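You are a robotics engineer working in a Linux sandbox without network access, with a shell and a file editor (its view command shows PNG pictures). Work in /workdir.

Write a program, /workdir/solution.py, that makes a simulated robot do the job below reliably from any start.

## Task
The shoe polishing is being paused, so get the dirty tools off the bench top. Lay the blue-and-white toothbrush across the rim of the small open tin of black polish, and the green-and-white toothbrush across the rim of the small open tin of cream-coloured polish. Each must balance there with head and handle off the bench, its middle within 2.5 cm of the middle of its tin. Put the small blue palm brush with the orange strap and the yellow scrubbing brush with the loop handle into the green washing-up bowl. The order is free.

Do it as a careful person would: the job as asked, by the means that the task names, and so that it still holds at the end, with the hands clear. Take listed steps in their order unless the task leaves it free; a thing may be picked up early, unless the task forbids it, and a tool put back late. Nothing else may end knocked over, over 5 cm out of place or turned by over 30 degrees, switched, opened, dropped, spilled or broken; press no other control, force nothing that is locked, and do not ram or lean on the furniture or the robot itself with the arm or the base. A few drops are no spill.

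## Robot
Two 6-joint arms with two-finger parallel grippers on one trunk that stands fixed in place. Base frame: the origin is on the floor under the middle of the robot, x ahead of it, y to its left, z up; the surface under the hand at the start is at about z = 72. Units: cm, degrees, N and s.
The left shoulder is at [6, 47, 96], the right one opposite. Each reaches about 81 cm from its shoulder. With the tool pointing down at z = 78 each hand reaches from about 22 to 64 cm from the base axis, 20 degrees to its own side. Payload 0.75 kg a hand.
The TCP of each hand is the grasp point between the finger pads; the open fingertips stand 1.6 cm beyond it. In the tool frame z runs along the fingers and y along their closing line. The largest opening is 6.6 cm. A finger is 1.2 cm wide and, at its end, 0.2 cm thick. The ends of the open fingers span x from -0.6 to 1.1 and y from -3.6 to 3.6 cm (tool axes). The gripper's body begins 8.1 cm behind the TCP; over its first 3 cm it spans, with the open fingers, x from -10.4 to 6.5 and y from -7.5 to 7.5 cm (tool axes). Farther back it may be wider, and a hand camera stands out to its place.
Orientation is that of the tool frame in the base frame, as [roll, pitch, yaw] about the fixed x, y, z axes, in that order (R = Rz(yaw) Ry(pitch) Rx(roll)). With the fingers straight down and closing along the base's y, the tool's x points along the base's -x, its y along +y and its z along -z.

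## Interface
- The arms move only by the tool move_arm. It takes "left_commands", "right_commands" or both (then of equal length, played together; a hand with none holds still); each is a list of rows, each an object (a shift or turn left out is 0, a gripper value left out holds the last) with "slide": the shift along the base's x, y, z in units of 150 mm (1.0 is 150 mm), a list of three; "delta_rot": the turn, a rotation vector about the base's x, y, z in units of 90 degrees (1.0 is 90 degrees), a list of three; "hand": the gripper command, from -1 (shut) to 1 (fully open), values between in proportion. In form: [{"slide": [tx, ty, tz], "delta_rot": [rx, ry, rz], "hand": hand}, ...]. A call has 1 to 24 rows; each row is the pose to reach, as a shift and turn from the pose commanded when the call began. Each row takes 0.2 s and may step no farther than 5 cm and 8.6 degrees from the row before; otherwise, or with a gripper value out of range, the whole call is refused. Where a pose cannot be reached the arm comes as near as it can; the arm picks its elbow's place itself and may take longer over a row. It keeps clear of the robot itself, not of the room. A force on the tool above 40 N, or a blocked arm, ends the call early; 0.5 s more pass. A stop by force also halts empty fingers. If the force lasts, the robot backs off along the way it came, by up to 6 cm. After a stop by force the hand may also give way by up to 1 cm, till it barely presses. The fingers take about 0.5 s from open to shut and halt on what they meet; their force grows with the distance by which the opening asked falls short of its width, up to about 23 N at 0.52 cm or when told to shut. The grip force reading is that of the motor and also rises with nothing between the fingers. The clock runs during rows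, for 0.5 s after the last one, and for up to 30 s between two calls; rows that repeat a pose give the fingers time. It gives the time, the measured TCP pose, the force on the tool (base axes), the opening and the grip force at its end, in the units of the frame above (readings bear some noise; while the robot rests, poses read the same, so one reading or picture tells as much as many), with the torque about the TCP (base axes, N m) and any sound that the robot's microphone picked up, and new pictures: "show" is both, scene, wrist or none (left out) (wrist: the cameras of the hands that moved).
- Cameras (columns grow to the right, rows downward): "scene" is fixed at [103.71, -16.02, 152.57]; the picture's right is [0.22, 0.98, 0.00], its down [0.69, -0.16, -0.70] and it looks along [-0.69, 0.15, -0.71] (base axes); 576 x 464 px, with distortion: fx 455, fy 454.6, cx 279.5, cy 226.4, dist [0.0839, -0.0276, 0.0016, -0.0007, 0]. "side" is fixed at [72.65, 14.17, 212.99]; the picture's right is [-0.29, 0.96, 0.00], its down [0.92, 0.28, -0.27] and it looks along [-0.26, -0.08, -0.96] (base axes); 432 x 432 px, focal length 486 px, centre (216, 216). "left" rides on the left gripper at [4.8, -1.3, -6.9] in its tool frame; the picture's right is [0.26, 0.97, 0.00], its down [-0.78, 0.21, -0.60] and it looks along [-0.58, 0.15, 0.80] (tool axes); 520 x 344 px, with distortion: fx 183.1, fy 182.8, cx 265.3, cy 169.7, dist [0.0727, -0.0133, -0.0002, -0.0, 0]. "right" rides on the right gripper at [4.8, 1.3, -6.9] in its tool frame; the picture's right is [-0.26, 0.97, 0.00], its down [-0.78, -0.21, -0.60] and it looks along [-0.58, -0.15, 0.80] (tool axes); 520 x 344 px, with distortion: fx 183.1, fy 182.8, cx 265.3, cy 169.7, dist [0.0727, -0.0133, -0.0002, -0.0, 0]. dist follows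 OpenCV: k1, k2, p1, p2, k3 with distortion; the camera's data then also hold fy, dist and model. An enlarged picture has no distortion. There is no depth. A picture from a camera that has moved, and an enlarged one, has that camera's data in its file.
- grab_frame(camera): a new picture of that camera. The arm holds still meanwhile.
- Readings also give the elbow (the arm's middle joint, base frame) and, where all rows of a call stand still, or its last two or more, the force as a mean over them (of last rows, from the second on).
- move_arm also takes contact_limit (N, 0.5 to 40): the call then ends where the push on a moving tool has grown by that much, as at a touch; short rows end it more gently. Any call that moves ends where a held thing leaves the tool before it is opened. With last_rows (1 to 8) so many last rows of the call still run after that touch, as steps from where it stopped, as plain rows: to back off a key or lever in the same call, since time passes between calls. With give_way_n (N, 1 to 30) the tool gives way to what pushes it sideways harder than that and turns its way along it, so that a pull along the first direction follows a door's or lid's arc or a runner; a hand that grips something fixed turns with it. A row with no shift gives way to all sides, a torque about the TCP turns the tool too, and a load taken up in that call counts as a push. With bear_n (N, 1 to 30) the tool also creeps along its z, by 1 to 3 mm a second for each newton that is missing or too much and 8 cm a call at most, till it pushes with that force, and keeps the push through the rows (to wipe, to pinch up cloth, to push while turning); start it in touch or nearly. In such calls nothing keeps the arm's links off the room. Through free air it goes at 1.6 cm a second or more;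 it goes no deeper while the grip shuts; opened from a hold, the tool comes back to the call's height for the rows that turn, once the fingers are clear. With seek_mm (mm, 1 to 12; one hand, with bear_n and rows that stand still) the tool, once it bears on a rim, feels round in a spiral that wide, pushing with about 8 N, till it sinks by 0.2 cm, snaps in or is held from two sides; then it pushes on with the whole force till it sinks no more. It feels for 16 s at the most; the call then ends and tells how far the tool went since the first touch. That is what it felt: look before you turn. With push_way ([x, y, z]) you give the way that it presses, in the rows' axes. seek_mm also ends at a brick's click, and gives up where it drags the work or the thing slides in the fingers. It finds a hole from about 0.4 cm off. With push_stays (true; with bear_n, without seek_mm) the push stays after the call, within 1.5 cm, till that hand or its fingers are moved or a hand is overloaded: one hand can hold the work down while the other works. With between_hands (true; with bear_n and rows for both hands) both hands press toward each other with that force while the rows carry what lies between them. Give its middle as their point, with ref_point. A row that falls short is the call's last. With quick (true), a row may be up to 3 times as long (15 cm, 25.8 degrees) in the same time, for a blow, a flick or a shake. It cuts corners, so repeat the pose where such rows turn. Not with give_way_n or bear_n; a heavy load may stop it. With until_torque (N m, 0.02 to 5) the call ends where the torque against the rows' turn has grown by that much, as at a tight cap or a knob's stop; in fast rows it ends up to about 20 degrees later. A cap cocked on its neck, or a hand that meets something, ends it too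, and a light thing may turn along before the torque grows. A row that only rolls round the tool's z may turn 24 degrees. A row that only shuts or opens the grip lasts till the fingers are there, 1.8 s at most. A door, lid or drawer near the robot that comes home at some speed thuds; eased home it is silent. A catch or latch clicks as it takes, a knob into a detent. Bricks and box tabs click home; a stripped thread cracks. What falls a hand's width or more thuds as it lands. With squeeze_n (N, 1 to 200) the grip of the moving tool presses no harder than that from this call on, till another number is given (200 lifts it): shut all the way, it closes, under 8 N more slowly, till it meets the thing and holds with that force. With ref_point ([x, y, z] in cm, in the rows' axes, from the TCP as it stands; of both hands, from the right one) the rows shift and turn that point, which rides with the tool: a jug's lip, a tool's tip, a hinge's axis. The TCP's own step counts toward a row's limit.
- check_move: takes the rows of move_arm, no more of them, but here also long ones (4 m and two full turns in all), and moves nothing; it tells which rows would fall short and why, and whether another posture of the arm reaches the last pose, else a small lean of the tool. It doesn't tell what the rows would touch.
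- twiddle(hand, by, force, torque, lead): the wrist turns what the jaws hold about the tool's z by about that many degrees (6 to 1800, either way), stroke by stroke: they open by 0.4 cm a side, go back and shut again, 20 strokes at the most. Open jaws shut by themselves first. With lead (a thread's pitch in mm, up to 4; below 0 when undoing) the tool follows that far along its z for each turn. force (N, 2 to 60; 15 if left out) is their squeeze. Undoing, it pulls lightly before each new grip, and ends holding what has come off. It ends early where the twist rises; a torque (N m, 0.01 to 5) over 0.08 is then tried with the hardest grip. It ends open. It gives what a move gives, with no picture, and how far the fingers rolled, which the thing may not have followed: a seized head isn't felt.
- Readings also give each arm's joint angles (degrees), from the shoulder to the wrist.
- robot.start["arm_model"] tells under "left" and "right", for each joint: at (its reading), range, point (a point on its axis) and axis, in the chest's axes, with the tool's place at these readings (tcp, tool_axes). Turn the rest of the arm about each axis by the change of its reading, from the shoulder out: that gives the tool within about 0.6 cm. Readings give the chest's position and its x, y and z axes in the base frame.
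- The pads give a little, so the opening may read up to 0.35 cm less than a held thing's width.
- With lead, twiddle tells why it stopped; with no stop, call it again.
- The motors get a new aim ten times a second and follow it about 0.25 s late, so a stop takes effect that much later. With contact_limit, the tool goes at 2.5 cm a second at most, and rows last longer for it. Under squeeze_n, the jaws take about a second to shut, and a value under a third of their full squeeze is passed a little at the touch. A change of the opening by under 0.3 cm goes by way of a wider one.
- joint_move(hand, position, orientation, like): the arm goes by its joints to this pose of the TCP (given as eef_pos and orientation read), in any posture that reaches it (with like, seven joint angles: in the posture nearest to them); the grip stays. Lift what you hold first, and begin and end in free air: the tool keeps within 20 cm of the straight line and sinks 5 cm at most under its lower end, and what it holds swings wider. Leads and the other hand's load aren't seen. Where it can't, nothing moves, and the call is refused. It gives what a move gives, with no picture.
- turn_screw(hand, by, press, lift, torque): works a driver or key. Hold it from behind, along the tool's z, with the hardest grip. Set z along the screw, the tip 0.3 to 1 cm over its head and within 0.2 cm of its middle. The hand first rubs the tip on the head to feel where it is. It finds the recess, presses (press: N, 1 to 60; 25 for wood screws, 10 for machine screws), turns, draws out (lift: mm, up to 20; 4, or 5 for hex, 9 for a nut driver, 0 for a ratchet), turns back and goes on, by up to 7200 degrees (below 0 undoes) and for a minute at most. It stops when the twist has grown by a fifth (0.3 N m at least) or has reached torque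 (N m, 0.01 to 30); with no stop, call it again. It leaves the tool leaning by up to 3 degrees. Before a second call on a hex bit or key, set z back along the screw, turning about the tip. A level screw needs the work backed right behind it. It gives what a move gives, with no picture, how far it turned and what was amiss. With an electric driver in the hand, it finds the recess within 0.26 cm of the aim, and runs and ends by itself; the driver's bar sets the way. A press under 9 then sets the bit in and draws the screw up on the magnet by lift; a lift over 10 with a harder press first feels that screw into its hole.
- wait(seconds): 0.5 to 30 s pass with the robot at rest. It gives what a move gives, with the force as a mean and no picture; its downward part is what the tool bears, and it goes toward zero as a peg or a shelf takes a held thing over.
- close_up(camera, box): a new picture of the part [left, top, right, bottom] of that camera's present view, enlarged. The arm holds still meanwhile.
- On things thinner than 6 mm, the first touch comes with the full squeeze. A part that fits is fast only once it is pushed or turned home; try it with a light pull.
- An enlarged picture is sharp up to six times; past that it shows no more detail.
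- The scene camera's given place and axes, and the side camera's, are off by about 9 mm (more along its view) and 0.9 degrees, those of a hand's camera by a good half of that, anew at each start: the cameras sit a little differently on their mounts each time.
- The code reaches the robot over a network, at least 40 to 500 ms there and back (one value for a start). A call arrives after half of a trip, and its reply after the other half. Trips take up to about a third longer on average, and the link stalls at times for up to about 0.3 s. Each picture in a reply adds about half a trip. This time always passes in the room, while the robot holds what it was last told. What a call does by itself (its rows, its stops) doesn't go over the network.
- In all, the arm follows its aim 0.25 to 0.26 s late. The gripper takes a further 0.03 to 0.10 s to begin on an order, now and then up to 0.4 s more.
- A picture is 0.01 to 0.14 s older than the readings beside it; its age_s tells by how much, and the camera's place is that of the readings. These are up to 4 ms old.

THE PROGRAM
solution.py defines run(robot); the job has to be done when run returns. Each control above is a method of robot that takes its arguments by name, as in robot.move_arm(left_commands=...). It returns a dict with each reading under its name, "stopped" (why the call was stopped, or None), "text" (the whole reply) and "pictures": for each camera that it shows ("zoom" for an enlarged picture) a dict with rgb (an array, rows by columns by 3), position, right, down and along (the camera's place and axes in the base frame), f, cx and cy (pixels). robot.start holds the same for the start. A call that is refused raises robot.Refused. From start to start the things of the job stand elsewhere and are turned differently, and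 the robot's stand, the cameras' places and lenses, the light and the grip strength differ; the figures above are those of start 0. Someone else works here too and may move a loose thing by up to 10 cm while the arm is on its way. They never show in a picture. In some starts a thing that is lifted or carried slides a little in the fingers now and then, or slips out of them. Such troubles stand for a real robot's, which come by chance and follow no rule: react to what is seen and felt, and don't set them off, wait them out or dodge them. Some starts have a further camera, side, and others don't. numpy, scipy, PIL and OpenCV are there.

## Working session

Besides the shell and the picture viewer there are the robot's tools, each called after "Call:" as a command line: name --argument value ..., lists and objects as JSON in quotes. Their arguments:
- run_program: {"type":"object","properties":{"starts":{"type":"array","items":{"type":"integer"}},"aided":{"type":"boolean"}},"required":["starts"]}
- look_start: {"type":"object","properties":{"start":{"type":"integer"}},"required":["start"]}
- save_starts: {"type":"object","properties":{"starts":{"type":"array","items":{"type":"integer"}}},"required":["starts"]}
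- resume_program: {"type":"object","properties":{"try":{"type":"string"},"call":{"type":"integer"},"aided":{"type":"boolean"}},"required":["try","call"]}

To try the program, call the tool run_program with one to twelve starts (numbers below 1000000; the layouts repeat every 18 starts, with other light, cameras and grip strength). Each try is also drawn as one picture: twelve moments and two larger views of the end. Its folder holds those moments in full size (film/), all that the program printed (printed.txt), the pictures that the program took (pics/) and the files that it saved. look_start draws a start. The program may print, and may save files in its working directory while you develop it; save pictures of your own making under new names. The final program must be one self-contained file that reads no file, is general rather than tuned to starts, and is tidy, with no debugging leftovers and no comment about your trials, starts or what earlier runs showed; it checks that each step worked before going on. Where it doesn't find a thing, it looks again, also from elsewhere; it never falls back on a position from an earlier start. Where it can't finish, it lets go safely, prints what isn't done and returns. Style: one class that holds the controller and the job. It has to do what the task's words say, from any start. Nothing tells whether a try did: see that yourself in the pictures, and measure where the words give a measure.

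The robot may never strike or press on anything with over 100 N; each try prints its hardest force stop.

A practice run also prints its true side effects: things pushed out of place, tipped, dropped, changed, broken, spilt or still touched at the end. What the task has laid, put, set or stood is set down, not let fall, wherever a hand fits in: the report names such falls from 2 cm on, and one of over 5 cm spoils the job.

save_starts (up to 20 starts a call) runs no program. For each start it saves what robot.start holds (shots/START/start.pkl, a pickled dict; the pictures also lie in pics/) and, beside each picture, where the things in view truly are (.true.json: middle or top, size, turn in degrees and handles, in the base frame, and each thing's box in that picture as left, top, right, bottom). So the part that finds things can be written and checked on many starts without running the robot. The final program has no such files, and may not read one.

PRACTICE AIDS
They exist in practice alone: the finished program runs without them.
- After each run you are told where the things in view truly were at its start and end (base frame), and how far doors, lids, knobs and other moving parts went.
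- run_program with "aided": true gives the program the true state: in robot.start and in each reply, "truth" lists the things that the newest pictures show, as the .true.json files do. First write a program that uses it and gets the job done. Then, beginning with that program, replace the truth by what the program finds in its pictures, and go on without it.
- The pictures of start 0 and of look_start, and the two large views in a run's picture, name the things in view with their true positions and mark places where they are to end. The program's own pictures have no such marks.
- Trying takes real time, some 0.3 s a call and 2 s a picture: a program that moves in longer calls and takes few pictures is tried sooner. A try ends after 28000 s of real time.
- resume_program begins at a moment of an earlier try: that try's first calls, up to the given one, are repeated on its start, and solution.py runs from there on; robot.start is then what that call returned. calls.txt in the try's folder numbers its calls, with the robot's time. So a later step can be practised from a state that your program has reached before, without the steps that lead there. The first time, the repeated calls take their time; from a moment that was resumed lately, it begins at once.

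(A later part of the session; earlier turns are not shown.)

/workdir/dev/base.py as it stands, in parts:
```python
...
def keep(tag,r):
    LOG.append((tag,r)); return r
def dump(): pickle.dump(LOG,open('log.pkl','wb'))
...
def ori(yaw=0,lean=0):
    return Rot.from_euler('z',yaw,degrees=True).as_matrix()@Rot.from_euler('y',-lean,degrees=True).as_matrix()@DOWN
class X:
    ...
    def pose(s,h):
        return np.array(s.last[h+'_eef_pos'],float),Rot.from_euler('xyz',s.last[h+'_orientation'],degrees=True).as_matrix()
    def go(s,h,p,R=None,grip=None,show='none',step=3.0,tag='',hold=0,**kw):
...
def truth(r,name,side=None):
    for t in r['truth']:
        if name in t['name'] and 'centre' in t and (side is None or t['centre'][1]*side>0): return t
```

Call:
run_program --starts '[0]' --aided true

```text
start 0: the program ran to its end; ended at 37 s after 35 calls; force stops 0; side effects: toothbrush is still touched; picture: runs/002_start0/film.png
truly, at the start (base frame, cm): toothbrush middle [41.6, 25.9, 72.8], turned -90.0 degrees; tin of black polish middle [48.0, 38.3, 73.0], turned 102.0 degrees; toothbrush middle [42.9, -40.1, 72.8], turned -90.0 degrees; tin of clear polish middle [54.3, -29.2, 73.0], turned -44.0 degrees; blue palm brush middle [34.0, 40.1, 73.4], turned -28.0 degrees; washing up bowl middle [38.8, -3.0, 79.5], turned 175.0 degrees; scrubbing brush middle [32.7, -33.6, 76.2], turned -47.0 degrees
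truly, at the end (base frame, cm): toothbrush middle [46.0, 22.7, 72.8], turned -82.0 degrees; tin of black polish middle [48.0, 38.3, 73.0], turned 102.0 degrees; toothbrush middle [43.0, -40.1, 80.2], turned -91.0 degrees; tin of clear polish middle [54.3, -29.2, 73.0], turned -44.0 degrees; blue palm brush middle [34.0, 40.1, 73.4], turned -28.0 degrees; washing up bowl middle [38.8, -3.0, 79.5], turned 175.0 degrees; scrubbing brush middle [32.7, -33.6, 76.2], turned -47.0 degrees; shoe cleaner spray trigger middle [56.0, -48.1, 90.0], turned to -0.0 degrees (shut 0.0, open 20.0); sponge middle [60.0, -40.0, 73.6]; shoe cleaner spray middle [57.0, -51.0, 83.2], turned -70.0 degrees; bamboo lacing stick middle [62.0, 17.5, 72.2], turned 65.0 degrees; pale buffing brush middle [69.5, -46.0, 73.7], turned -95.0 degrees; white sneaker middle [74.1, 29.5, 77.3], turned -54.0 degrees; striped lace middle [72.9, 34.7, 75.0]; brown dusting brush middle [75.5, -33.5, 73.7], turned -2.0 degrees; black polishing brush middle [77.0, -46.5, 73.7], turned -86.0 degrees
truly, parts that move: shoe cleaner spray trigger turns from 0 (shut) to 20 (open) degrees: -0 at the start, -0 to -0 on the way, -0 at the end
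, 1.0, -0.0001], [-0.0002, 0.0001, 1.0]]
stopped in row 2 (right hand): the force on the tool changed by as much as was asked; the commanded pose now lies on the row's line, as far along as the tool got
shut right t 17.9 err [-0.05  0.03 -0.02] rot None F [2.9, 0.4, 0.7] w 1.2 23.2 None
lift right t 19.3 err [-0.18  0.   -1.16] rot None F [-2.1, -1.2, -10.3] w 1.2 22.8 None
bt100 left t 23.0 err [-0.17 -0.08  0.48] rot [ 1.  -0.4 -0.6] F [1.6, -1.5, 4.8] w 6.61 0.1 None
bt100b left t 23.9 err [0.07 0.17 0.19] rot [ 0.1 -0.3  0.4] F [1.3, -1.2, 6.0] w 6.61 0.0 None
bt88 left t 25.7 err [-0.06  0.14  0.16] rot [-0.2 -0.   0.6] F [1.1, -0.5, 5.6] w 6.61 0.0 None
bt88b left t 26.6 err [-0.13  0.06 -0.23] rot [-0.1  0.  -0.1] F [-3.3, 2.5, 4.4] w 6.61 0.0 None
bt80 left t 28.0 err [ 0.18 -0.13  0.4 ] rot [-0.1  0.1 -0.3] F [0.5, -0.8, 5.1] w 6.61 0.1 None
bt80b left t 28.9 err [ 0.   -0.04 -0.17] rot [-0.1  0.1 -0.3] F [2.7, -1.3, 5.6] w 6.61 0.1 None
bt76 left t 30.1 err [ 0.06 -0.01 -0.01] rot [ 0.  -0.   0.2] F [2.3, -2.2, 4.8] w 6.61 0.0 None
bt76b left t 31.0 err [ 0.04 -0.02 -0.1 ] rot [ 0.  -0.   0.2] F [2.4, -1.7, 4.1] w 6.61 0.1 None
touch left t 33.6 err [-0.26  0.22  1.75] rot [0.6 0.4 0.3] F [3.3, -1.5, -5.4] w 3.3 0.1 stopped in row 2 (left hand): the force on the tool changed by as much as was asked; the commanded pose now lies on the row's line, as far along as the tool got
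t: 33.6
left_eef_pos: [41.34, 26.12, 73.75]
left_orientation: [179.6, 0.6, -89.7]
left_ft_force: [3.3, -1.5, -5.4]
left_ft_torque: [-0.25, -0.28, 0.02]
left_gripper_width: 3.3
left_gripper_force: 0.1
left_joint angles: [30.7, 35.5, 0.0, 105.1, -0.4, 40.0, 121.2]
left_elbow: [25.35, 35.67, 117.01]
right_eef_pos: [42.92, -39.9, 80.93]
right_orientation: [-179.4, 0.5, 89.9]
right_ft_force: [-0.3, 0.2, 1.2]
right_ft_torque: [-0.07, 0.22, 0.02]
right_gripper_width: 1.2
right_gripper_force: 22.6
right_joint angles: [11.0, 21.1, 0.0, 113.1, -0.4, 46.5, 101.3]
right_elbow: [22.14, -43.78, 121.87]
left joints allow a turn about the tool's z of: [290.0, -50.0]
chest position: [0.01, -0.01, 95.96]
chest axes: [[1.0, 0.0, 0.0], [0.0, 1.0, 0.0], [0.0, 0.0, 1.0]]
stopped in row 2 (left hand): the force on the tool changed by as much as was asked; the commanded pose now lies on the row's line, as far along as the tool got
shut left t 35.3 err [-0.18  0.08  0.04] rot None F [1.8, -1.4, -3.7] w 0.0 18.3 None
lift left t 36.7 err [-0.32  0.13 -0.7 ] rot None F [-0.6, 1.3, -7.9] w 0.0 17.7 None
```

```bash
cd /workdir; ls runs/002_start0 runs/002_start0/*/ | head -70 | tr '\n' ' '; cut -c1-420 runs/002_start0/printed.txt | sed -n 2,16p; head -c 600 runs/002_start0/calls.txt
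```

```text
runs/002_start0: calls.txt film film.png log.pkl pics printed.txt solution.py  runs/002_start0/film/: 00_0s.png 01_5s.png 02_11s.png 03_11s.png 04_14s.png 05_19s.png 06_26s.png 07_31s.png 08_32s.png 09_32s.png 10_37s.png 11_37s.png  runs/002_start0/pics/: 000_left.json 000_left.png 000_right.json 000_right.png 000_scene.json 000_scene.png 000_side.json 000_side.png 001_zoom.json 001_zoom.png 002_zoom.json 002_zoom.png 003_zoom.json 003_zoom.png 004_zoom.json 004_zoom.png 005_zoom.json 005_zoom.png 006_zoom.json 006_zoom.png 007_zoom.json 007_zoom.png 010_right.json 010_right.png 012_right.json 012_right.png 014_right.json 014_right.png 017_right.json 017_right.png 018_zoom.json 018_zoom.png 019_scene.json 019_scene.png 021_right.json 021_right.png 022_right.json 022_right.png 022_scene.json 022_scene.png 023_zoom.json 023_zoom.png 025_left.json 025_left.png 028_left.json 028_left.png {'stopped': None, 'text': '7.78 times; it has an f, cx and cy of its own', '7.78 times; it has an f, cx and cy of its own': ''} {'position': array([103.71, -16.02, 152.57]), 'right': array([0.2197, 0.9756, 0.    ]), 'down': array([ 0.6922, -0.1559, -0.7047]), 'along': array([-0.6875,  0.1548, -0.7095]), 'f': 3539.0, 'cx': 1242.9, 'cy': -756.1, 'age_s': 0.105, 'rgb': (461, 576, 3)}
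gt100 right t 5.3 err [-0.36  0.2   0.64] rot [-0.7 -0.5  0.5] F [-6.8, -2.3, 0.2] w 6.59 0.1 None
gt100b right t 6.2 err [-0.04 -0.21  0.04] rot [-0.4  0.1 -0.3] F [-7.8, -0.8, 1.1] w 6.59 0.1 None
gt88 right t 8.0 err [ 0.19 -0.18  0.28] rot [ 0.1 -0.3 -0.3] F [1.7, 2.4, 5.7] w 6.59 0.0 None
gt88b right t 8.9 err [ 0.04 -0.08 -0.12] rot [ 0.5 -0.3  0.1] F [2.6, 0.7, 6.8] w 6.59 0.1 None
gt80 right t 10.3 err [ 0.17 -0.01  0.19] rot [ 0.   0.1 -0. ] F [4.1, -0.7, 5.8] w 6.59 0.1 None
gt80b right t 11.2 err [-0.01 -0.01 -0.12] rot [ 0.   0.1 -0. ] F [2.6, -0.1, 6.2] w 6.59 0.1 None
gt76 right t 12.4 err [-0.03  0.    0.01] rot [ 0.   0.1 -0. ] F [2.7, -1.1, 6.4] w 6.59 0.1 None
gt76b right t 13.3 err [ 0.05 -0.04 -0.12] rot [-0.1 -0.1  0. ] F [2.2, -1.4, 5.8] w 6.59 0.1 None
touch right t 16.2 err [-0.07  0.14  1.65] rot [-0.3 -0.3  0. ] F [-0.8, -0.1, 2.5] w 3.33 1.1 stopped in row 2 (right hand): the force on the tool changed by as much as was asked; the commanded pose now lies on the row's line, as far along as the tool got
t: 16.2
left_eef_pos: [27.57, 9.03, 105.61]
left_orientation: [179.5, -0.2, 179.9]
left_ft_force: [0.5, -0.5, -0.1]
left_ft_torque: [0.05, 0.09, -0.02]
1 0.1 s close_up
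2 0.5 s close_up
3 0.8 s close_up
4 1.1 s close_up
5 1.4 s close_up
6 1.7 s close_up
7 2.0 s close_up
8 5.3 s move_arm
9 6.2 s move_arm
10 8.0 s move_arm
11 8.9 s move_arm
12 10.3 s move_arm
13 11.2 s move_arm
14 12.4 s move_arm
15 13.3 s move_arm
16 13.6 s close_up
17 13.9 s grab_frame
18 16.2 s move_arm
19 17.9 s move_arm
20 19.3 s move_arm
21 19.7 s close_up
22 23.0 s move_arm
23 23.9 s move_arm
24 25.7 s move_arm
25 26.6 s move_arm
26 28.0 s move_arm
27 28.9 s move_arm
28 30.1 s move_arm
29 31.0 s move_arm
30 31.3 s close_up
31 31.6 s grab_frame
32 33.6 s move_arm
33 35.3 
```

View /workdir/runs/002_start0/film.png

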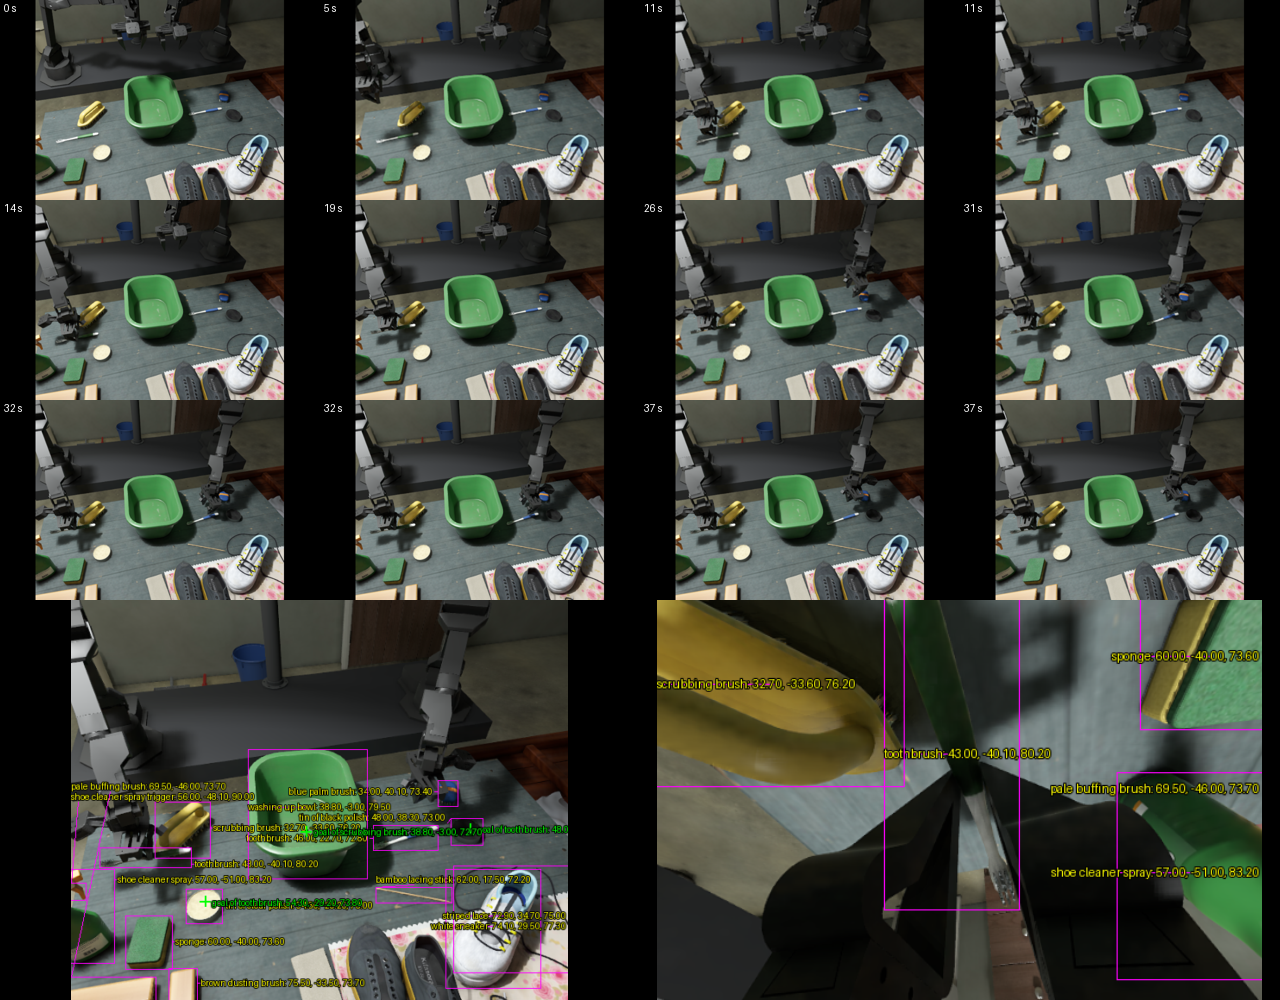

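```bash
cd /workdir; cat > dev/sheet.py <<'E'
import cv2,numpy as np,sys
def sheet(ims,out,cols=3,w=520,h=360,labels=None):
    T=[]
    for k,im in enumerate(ims):
        if isinstance(im,str): im=cv2.imread(im)
        s=min(w/im.shape[1],h/im.shape[0]); im=cv2.resize(im,None,fx=s,fy=s,interpolation=cv2.INTER_AREA if s<1 else cv2.INTER_LINEAR)
        t=np.zeros((h,w,3),np.uint8); t[:im.shape[0],:im.shape[1]]=im[:h,:w]
        if labels: cv2.putText(t,str(labels[k]),(4,16),0,.5,(0,255,255),1)
        T.append(t)
    while len(T)%cols: T.append(np.zeros((h,w,3),np.uint8))
    cv2.imwrite(out,np.vstack([np.hstack(T[i:i+cols]) for i in range(0,len(T),cols)]))
if __name__=='__main__':
    a=sys.argv[1:]; cols=int(a[1]); w,h=map(int,a[2].split('x'))
    sheet(a[3:],a[0],cols,w,h,[x.split('/')[-1] for x in a[3:]])
E
P=runs/002_start0/pics; python3 dev/sheet.py dev/a.png 3 500x420 $P/00[1-5]_zoom.png $P/006_zoom.png; python3 dev/sheet.py dev/b.png 3 520x344 $P/01[0247]_right.png $P/018_zoom.png $P/02[12]_right.png $P/023_zoom.png $P/02[5-9]_left.png $P/03*_left.png; ls $P | grep -v json | tail -12
```

```text
022_scene.png
023_zoom.png
025_left.png
028_left.png
030_left.png
032_left.png
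034_zoom.png
035_scene.png
037_left.png
038_left.png
038_scene.png
039_zoom.png
```

View /workdir/dev/a.png

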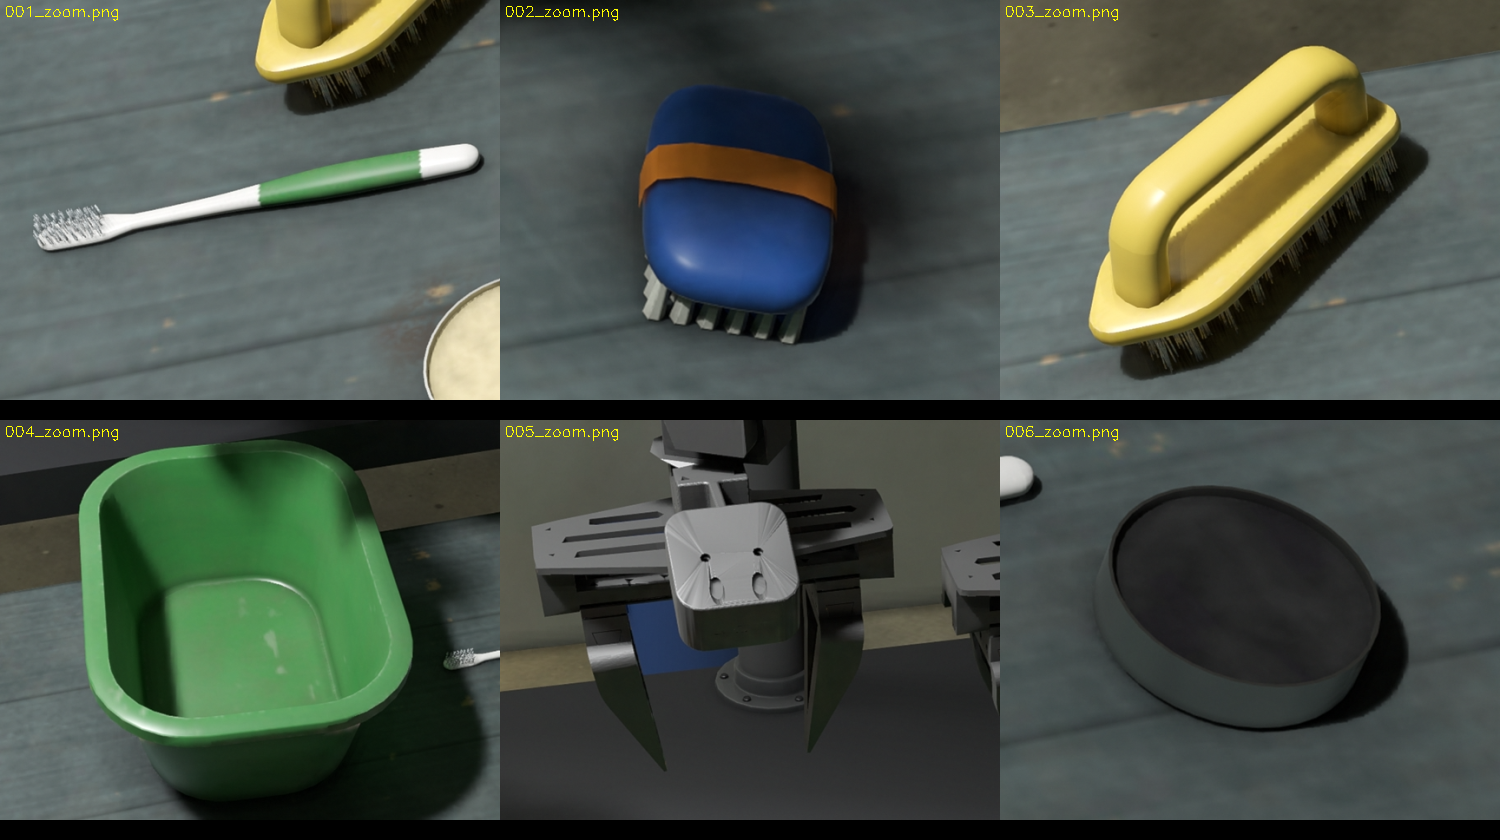

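View /workdir/dev/b.png

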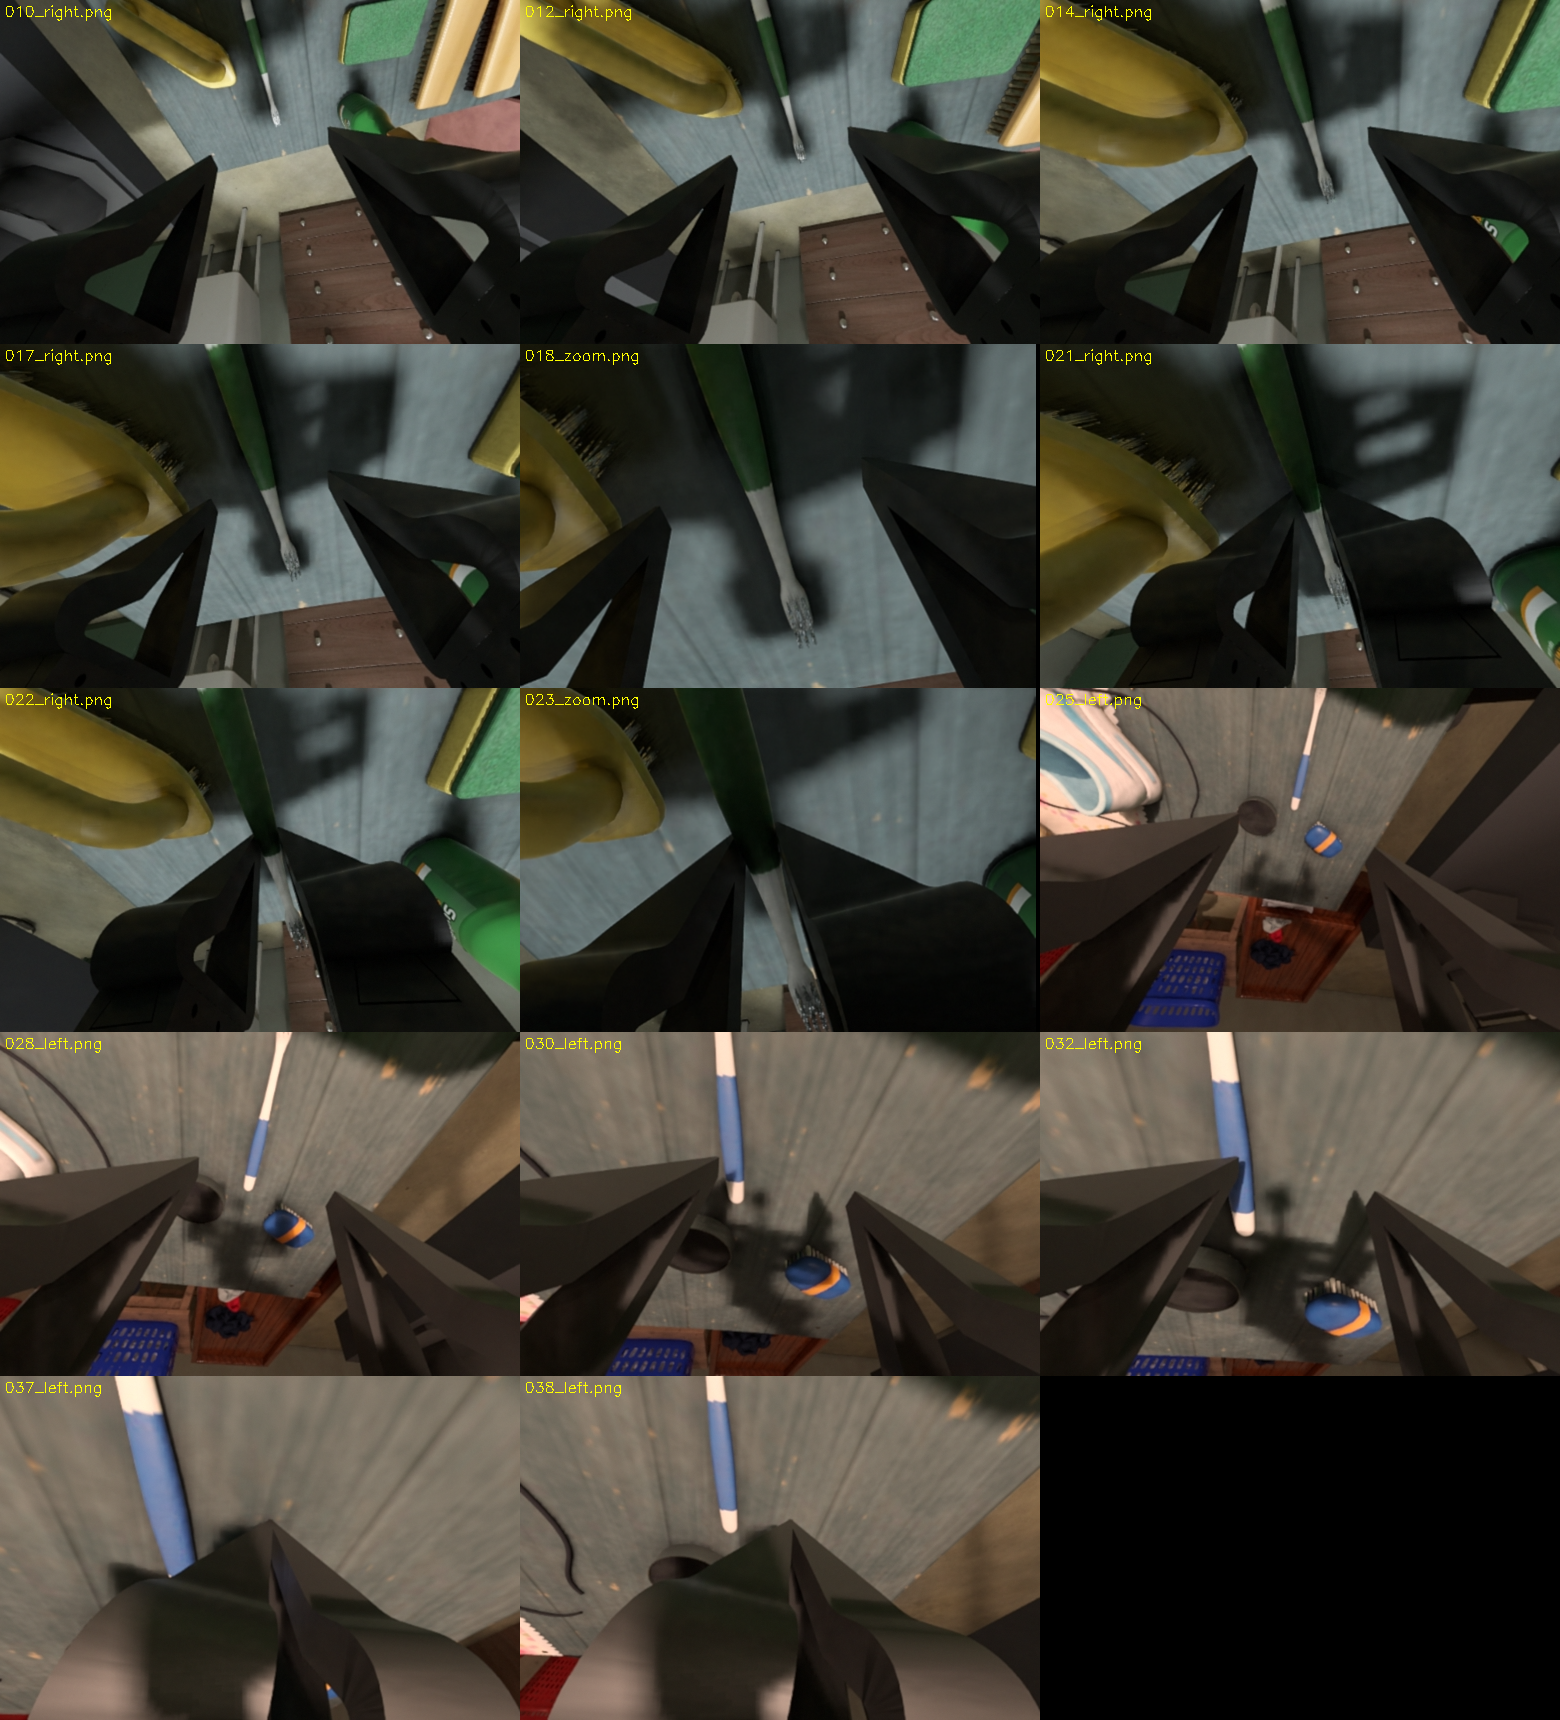

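```bash
cd /workdir; cat > dev/cam.py <<'E'
import numpy as np, cv2, pickle
from scipy.spatial.transform import Rotation as Rot
def camR(p): 
    R=np.array([p['right'],p['down'],p['along']],float); u,_,v=np.linalg.svd(R); return u@v
def K(p): return np.array([[p['f'],0,p['cx']],[0,p.get('fy',p['f']),p['cy']],[0,0,1.]])
def D(p): return np.array(p.get('dist',np.zeros(5)),float)
def proj(p,X,R=None,pos=None):
    R=camR(p) if R is None else R; pos=p['position'] if pos is None else pos
    c=(np.atleast_2d(X)-pos)@R.T
    return cv2.projectPoints(c,np.zeros(3),np.zeros(3),K(p),D(p))[0][:,0]
def ortho(p,z,x0,x1,y0,y1,s=10,R=None,pos=None):
    xs,ys=np.meshgrid(np.arange(x0,x1,1/s),np.arange(y0,y1,1/s),indexing='ij')
    X=np.stack([xs,ys,np.full_like(xs,z)],-1).reshape(-1,3)
    R=camR(p) if R is None else R; pos=p['position'] if pos is None else pos
    c=(X-pos)@R.T; n=c[:,:2]/np.maximum(c[:,2:],1e-3); r2=(n**2).sum(1,keepdims=True); k=D(p)
    n=n*(1+k[0]*r2+k[1]*r2**2); n[(r2[:,0]>4)]=1e3
    uv=(n*[p['f'],p.get('fy',p['f'])]+[p['cx'],p['cy']]).reshape(xs.shape+(2,)).astype('f4')
    return cv2.remap(p['rgb'],uv[...,0],uv[...,1],cv2.INTER_LINEAR)
E
cat > dev/t1.py <<'E'
import sys; sys.path.insert(0,'dev')
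from cam import *; from sheet import sheet
L=pickle.load(open('runs/002_start0/log.pkl','rb'))
ims=[];lab=[]
for tag,r in L:
    for c,p in r.get('pictures',{}).items():
        if c in('left','right') and tag not in('shut','lift'):
            y0=-60 if c=='right' else 5
            im=ortho(p,72.5,20,65,y0,y0+50,8)[:,:,::-1].copy()
            for cen,yaw in (((42.9,-40.1),-90),((46,22.7),-82)):
                d=np.array([np.cos(np.radians(yaw)),np.sin(np.radians(yaw))])*9.5
                a,b=np.array(cen)+d,np.array(cen)-d
                cv2.line(im,(int((a[1]-y0)*8),int((a[0]-20)*8)),(int((b[1]-y0)*8),int((b[0]-20)*8)),(0,0,255),1)
            for cen in((48,38.3),(54.3,-29.2)): cv2.circle(im,(int((cen[1]-y0)*8),int((cen[0]-20)*8)),int(3.7*8),(0,0,255),1)
            ims.append(im);lab.append(tag+c)
            if tag=='gt100b': print(r['truth'])
sheet(ims,'dev/a.png',4,400,360,lab)
E
python3 dev/t1.py
```

```text
[{'name': 'toothbrush', 'centre': [41.6, 25.9, 72.8], 'size': [19.0, 1.5, 1.7], 'yaw': -90.0, 'tilt': 0, 'foot_top_z': [72.0, 73.7], 'handles': [[41.6, 29.7, 72.4]]}, {'name': 'tin of black polish', 'centre': [48.0, 38.3, 73.0], 'size': [7.4, 7.4, 2.0], 'yaw': 102.0, 'tilt': 0, 'foot_top_z': [72.0, 74.0]}, {'name': 'toothbrush', 'centre': [42.9, -40.1, 72.8], 'size': [19.0, 1.5, 1.7], 'yaw': -90.0, 'tilt': 0, 'foot_top_z': [72.0, 73.7], 'handles': [[42.9, -36.3, 72.4]]}, {'name': 'tin of clear polish', 'centre': [54.3, -29.2, 73.0], 'size': [7.4, 7.4, 2.0], 'yaw': -44.0, 'tilt': 0, 'foot_top_z': [72.0, 74.0]}, {'name': 'blue palm brush', 'centre': [34.0, 40.1, 73.4], 'size': [8.2, 5.0, 2.9], 'yaw': -28.0, 'tilt': 0, 'foot_top_z': [72.0, 74.9]}, {'name': 'washing up bowl', 'centre': [38.8, -3.0, 79.5], 'size': [34.0, 26.0, 15.0], 'yaw': 175.0, 'tilt': 0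, 'foot_top_z': [72.0, 87.0]}, {'name': 'scrubbing brush', 'centre': [32.7, -33.6, 76.2], 'size': [16.3, 6.3, 8.4], 'yaw': -47.0, 'tilt': 0, 'foot_top_z': [72.0, 80.4], 'handles': [[32.0, -32.9, 79.5]]}, {'name': 'shoe cleaner spray trigger', 'centre': [56.0, -48.1, 90.0], 'handles': [[55.7, -47.5, 89.5]], 'moves': 'turns', 'axis': [-0.94, -0.34, 0.0], 'pivot': [56.1, -48.5, 92.3], 'now': -0.0, 'shut_open': [0.0, 20.0]}, {'name': 'shoe cleaner spray', 'centre': [57.0, -51.0, 83.2], 'size': [9.9, 5.2, 22.5], 'yaw': -70.0, 'tilt': 0, 'foot_top_z': [72.0, 94.5]}, {'name': 'sponge', 'centre': [60.0, -40.0, 73.6], 'corners': [[64.9, -37.8, 72.3], [56.1, -36.3, 72.3], [55.1, -42.2, 73.7], [63.9, -43.7, 74.9]], 'top_z': 75.2}, {'name': 'pale buffing brush', 'centre': [69.5, -46.0, 73.7], 'size': [15.0, 4.6, 3.4], 'yaw': -95.0, 'tilt': 0, 'foot_top_z': [72.0, 75.4]}, {'name': 'brown dusting brush', 'centre': [75.5, -33.5, 73.7], 'size': [15.0, 4.6, 3.4], 'yaw': -2.0, 'tilt': 0, 'foot_top_z': [72.0, 75.4]}, {'name': 'black polishing brush', 'centre': [77.0, -46.5, 73.7], 'size': [15.0, 4.6, 3.4], 'yaw': -86.0, 'tilt': 0, 'foot_top_z': [72.0, 75.4]}]
```

View /workdir/dev/a.png

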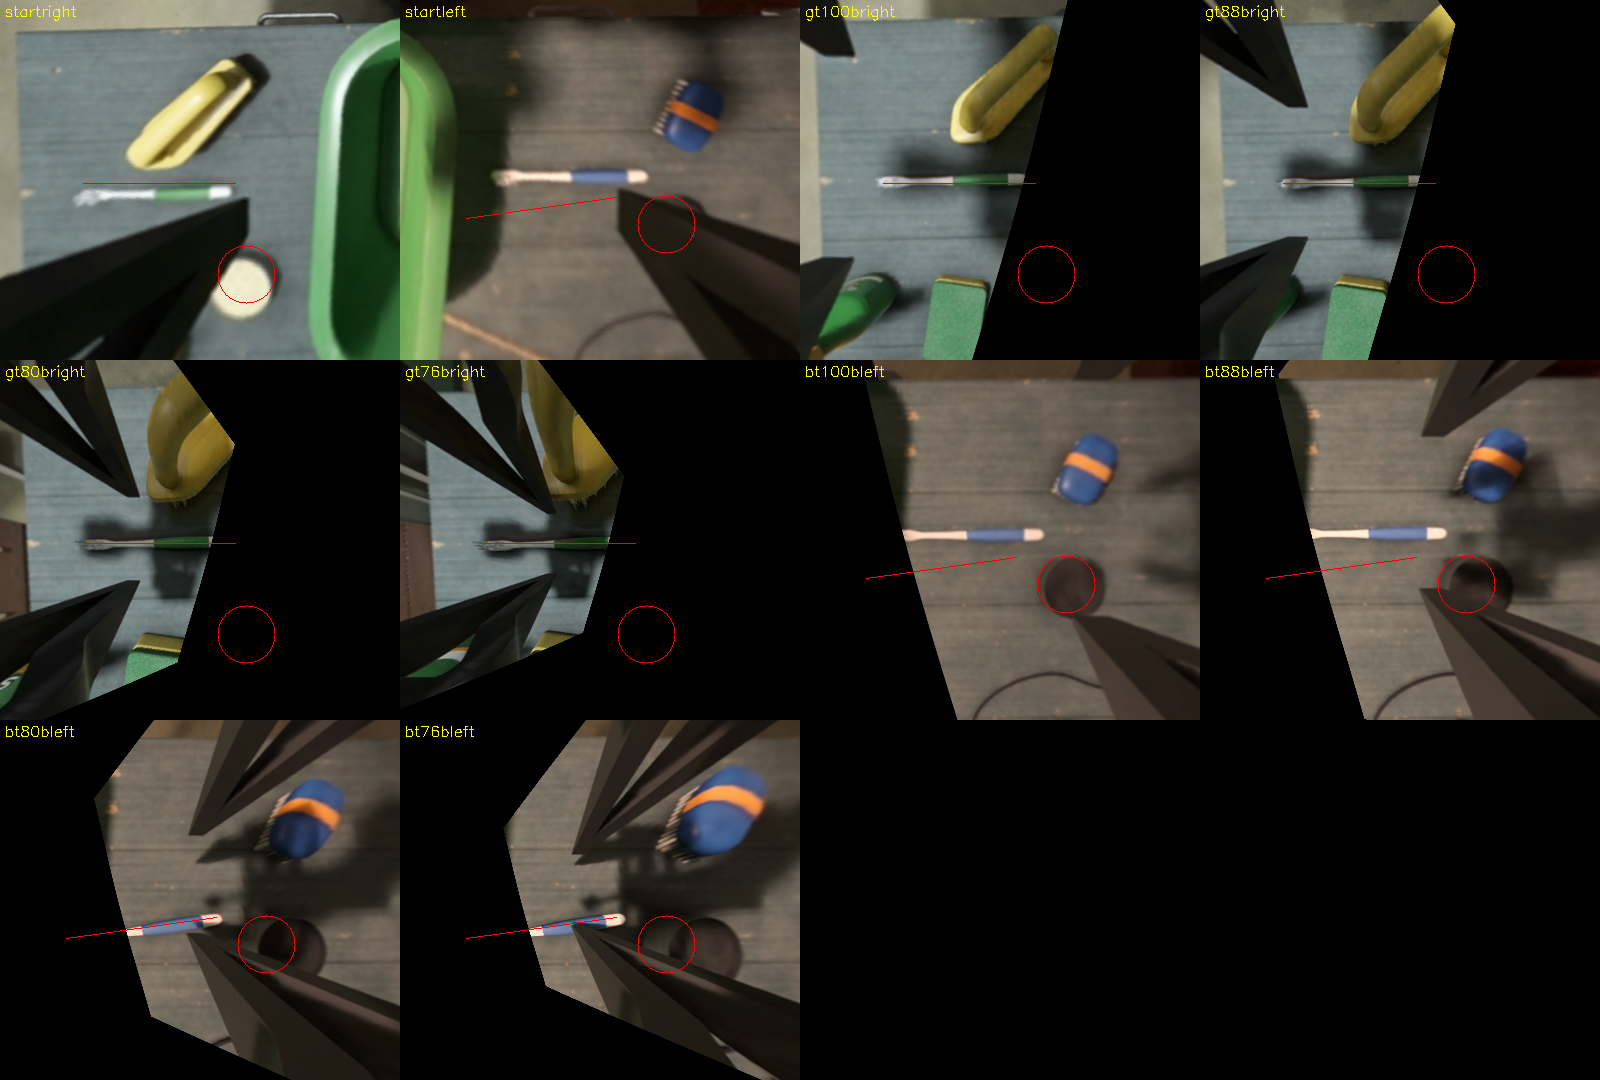

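```bash
cd /workdir; cat dev/base.py > solution.py; cat >> solution.py <<'E'
def pix(p,X):
    c=np.array([p['right'],p['down'],p['along']])@(np.array(X,float)-p['position']); n=c[:2]/c[2]; k=p.get('dist',[0,0]); r2=n@n
    return n*(1+k[0]*r2+k[1]*r2*r2)*p['f']+[p['cx'],p['cy']],c[2]
def zoom(robot,cam,X,half,tag):
    p=robot.start['pictures'][cam]; u,d=pix(p,X); r=half*p['f']/d; H,W=p['rgb'].shape[:2]
    b=[int(max(0,u[0]-r)),int(max(0,u[1]-r)),int(min(W,u[0]+r)),int(min(H,u[1]+r))]
    try: keep(tag,robot.close_up(camera=cam,box=b))
    except robot.Refused as e: print(e)
def run(robot):
    x=X(robot); S=robot.start
    T={n:truth(S,*a) for n,a in dict(gt=('toothbrush',-1),bt=('toothbrush',1),ct=('clear',),kt=('black',),palm=('palm',),scrub=('scrub',),bowl=('bowl',)).items()}
    x.go('left',[30,45,108],ori(0))
    x.go('right',[30,-50,112],ori(0))
    for n,half in (('bowl',22),('scrub',11),('palm',6),('gt',11),('ct',6)):
        for cam in ('scene','side'): zoom(robot,cam,T[n]['centre'],half,n+'_'+cam)
    x.go('right',[45,-25,103],ori(0))
    for yaw in (0,-100):
        for _ in range(2): x.go('right',[45,-25,92 if yaw else 100],ori(yaw),grip=1,show='wrist' if _ else 'none',tag='g')
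        p,R=x.pose('right')
        zoom(robot,'scene',p+[0,0,8],17,'grip')
        zoom(robot,'side',p+[0,0,8],17,'grip')
    for g in (1,.5,0,-.3,-.6,-1):
        x.go('right',x.pose('right')[0],None,grip=g,hold=3,show='wrist',tag='open%.1f'%g)
    # gripper held level so that it is seen flat from above
    x.go('right',[50,-25,100],ori(0),grip=1)
    for R in (ori(0,80),ori(0,80)@Rot.from_euler('z',90,degrees=True).as_matrix()):
        for _ in range(2): x.go('right',[62,-25,100],R,tag='flat')
        p,R=x.pose('right')
        zoom(robot,'side',p-8*R[:,2],17,'grip')
    dump()
E
```

```text
(no output)
```

Call:
run_program --starts '[4]' --aided true

```text
start 4: the program ran to its end; ended at 39 s after 34 calls; force stops 0; side effects: none; picture: runs/003_start4/film.png
truly, at the start (base frame, cm): toothbrush middle [42.8, 43.7, 72.8], turned -90.0 degrees; tin of black polish middle [49.8, 36.8, 73.0], turned 68.0 degrees; toothbrush middle [41.5, -26.6, 72.8], turned -90.0 degrees; tin of clear polish middle [52.8, -22.2, 73.0], turned -173.0 degrees; blue palm brush middle [35.1, 29.3, 73.4], turned 136.0 degrees; washing up bowl middle [41.6, 0.8, 79.5], turned -179.0 degrees; scrubbing brush middle [28.2, -22.6, 76.2], turned 133.0 degrees
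truly, at the end (base frame, cm): toothbrush middle [42.8, 43.7, 72.8], turned -90.0 degrees; tin of black polish middle [49.8, 36.8, 73.0], turned 68.0 degrees; toothbrush middle [41.5, -26.6, 72.8], turned -90.0 degrees; tin of clear polish middle [52.8, -22.2, 73.0], turned -173.0 degrees; blue palm brush middle [35.1, 29.3, 73.4], turned 136.0 degrees; washing up bowl middle [41.6, 0.8, 79.5], turned -179.0 degrees; scrubbing brush middle [28.2, -22.6, 76.2], turned 133.0 degrees; shoe cleaner spray trigger middle [56.0, -43.1, 90.0], turned to -0.0 degrees (shut 0.0, open 20.0); sponge middle [60.0, -35.0, 73.6]; shoe cleaner spray middle [57.0, -46.0, 83.2], turned -70.0 degrees; brown dusting brush middle [75.5, -28.5, 73.7], turned -2.0 degrees; pale buffing brush middle [69.5, -41.0, 73.7], turned -95.0 degrees; black polishing brush middle [77.0, -41.5, 73.7], turned -86.0 degrees; cream polishing rag middle [77.2, -3.3, 72.6]
truly, parts that move: shoe cleaner spray trigger turns from 0 (shut) to 20 (open) degrees: -0 at the start, -0 to -0 on the way, -0 at the end
 left t 2.4 err [0.11 0.07 0.08] rot [-0.4  0.7 -0.2] F [11.0, -1.3, 6.9] w 6.62 0.0 None
 right t 6.0 err [-0.09 -0.01  0.6 ] rot [ 0.9  0.1 -0.2] F [-9.8, 2.9, -11.8] w 6.59 0.0 None
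 right t 11.5 err [-0.27 -0.32 -0.48] rot [-0.3  0.1  0.4] F [-16.1, -9.9, -8.8] w 6.59 0.0 None
g right t 12.3 err [0.26 0.21 0.72] rot [ 0.2 -0.3 -0.1] F [4.2, 1.4, 7.2] w 6.59 0.1 None
g right t 13.2 err [ 0.03  0.09 -0.46] rot [ 0.   0.1 -0.1] F [7.9, 4.2, 6.0] w 6.59 0.2 None
g right t 17.1 err [-0.07 -0.01  0.13] rot [-0.8  0.1  0.2] F [3.5, 1.3, 6.3] w 6.59 0.1 None
g right t 17.9 err [-0.09  0.05 -0.12] rot [-0.4 -0.   0. ] F [4.9, 3.5, 5.9] w 6.59 0.1 None
open1.0 right t 20.1 err [-0.01 -0.08 -0.12] rot None F [3.5, 3.0, 4.1] w 6.59 0.0 None
open0.5 right t 21.8 err [ 0.02  0.04 -0.06] rot None F [5.0, 3.3, 4.6] w 4.99 0.0 None
open0.0 right t 23.6 err [-0.02 -0.04 -0.03] rot None F [-1.7, 1.0, 0.6] w 3.33 0.1 None
open-0.3 right t 25.3 err [ 0.03 -0.07 -0.04] rot None F [-0.2, 0.1, 1.4] w 2.31 0.0 None
open-0.6 right t 27.1 err [-0.09 -0.02  0.01] rot None F [-4.5, -2.9, 0.6] w 1.28 0.1 None
open-1.0 right t 28.8 err [ 0.03  0.02 -0.02] rot None F [4.2, 1.7, 2.8] w 0.02 22.1 None
 right t 32.2 err [-0.1   0.02 -0.04] rot [ 0.1  1.5 -0.4] F [-21.9, -10.4, -8.1] w 6.57 0.2 None
flat right t 35.0 err [0.13 0.21 0.2 ] rot [ 0.2 -0.   0.4] F [2.8, 2.9, 5.4] w 6.57 0.1 None
flat right t 35.9 err [ 0.06  0.05 -0.12] rot [-0.2 -0.3  0.5] F [4.7, 2.9, 5.3] w 6.57 0.1 None
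flat right t 38.0 err [-0.07 -0.41 -0.54] rot [-49.4   1.4   8.1] F [-12.9, -7.9, 1.4] w 6.57 0.0 None
flat right t 38.9 err [ 0.   -0.35 -0.55] rot [-47.9   1.8   8. ] F [-12.1, -8.3, 0.7] w 6.57 0.2 None
```

```bash
cd /workdir; cat > dev/t2.py <<'E'
import sys; sys.path.insert(0,'dev')
from cam import *; from sheet import sheet
L=pickle.load(open('runs/003_start4/log.pkl','rb'))
ims=[];lab=[];G=[];last=None
for tag,r in L:
    if 'right_eef_pos' in r: last=r
    for c,p in r.get('pictures',{}).items():
        im=p['rgb'][:,:,::-1].copy()
        if tag=='grip':
            P=np.array(last['right_eef_pos']);R=Rot.from_euler('xyz',last['right_orientation'],degrees=True).as_matrix()
            im=np.clip(255*(im/255.)**.7,0,255).astype('u1')
            for lo,hi,col in (((-3.5,-7.5,-11.1),(3.5,7.5,-8.1),(0,0,255)),((-11.2,-2.1,-13.5),(-6.3,2.1,-9.4),(0,255,0)),((3.5,0,-9.5),(6.5,2.6,-6.9),(255,255,0)),((-3,-3,-22),(3,3,-11.1),(255,0,255)),((-.6,3.3,0),(1.1,3.6,1.6),(0,255,255)),((-.6,-3.6,0),(1.1,-3.3,1.6),(0,255,255))):
                V=np.array([[(lo,hi)[i>>k&1][k] for k in range(3)] for i in range(8)]); u=proj(p,V@R.T+P).astype(int)
                for i in range(8):
                    for k in range(3):
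                        if not i>>k&1: cv2.line(im,tuple(u[i]),tuple(u[i|1<<k]),col,1)
            G.append(im)
        elif c=='zoom': ims.append(im);lab.append(tag)
sheet(ims[:8],'dev/a.png',4,420,420,lab); sheet(G,'dev/b.png',3,460,460)
E
python3 dev/t2.py
```

```text
(no output)
```

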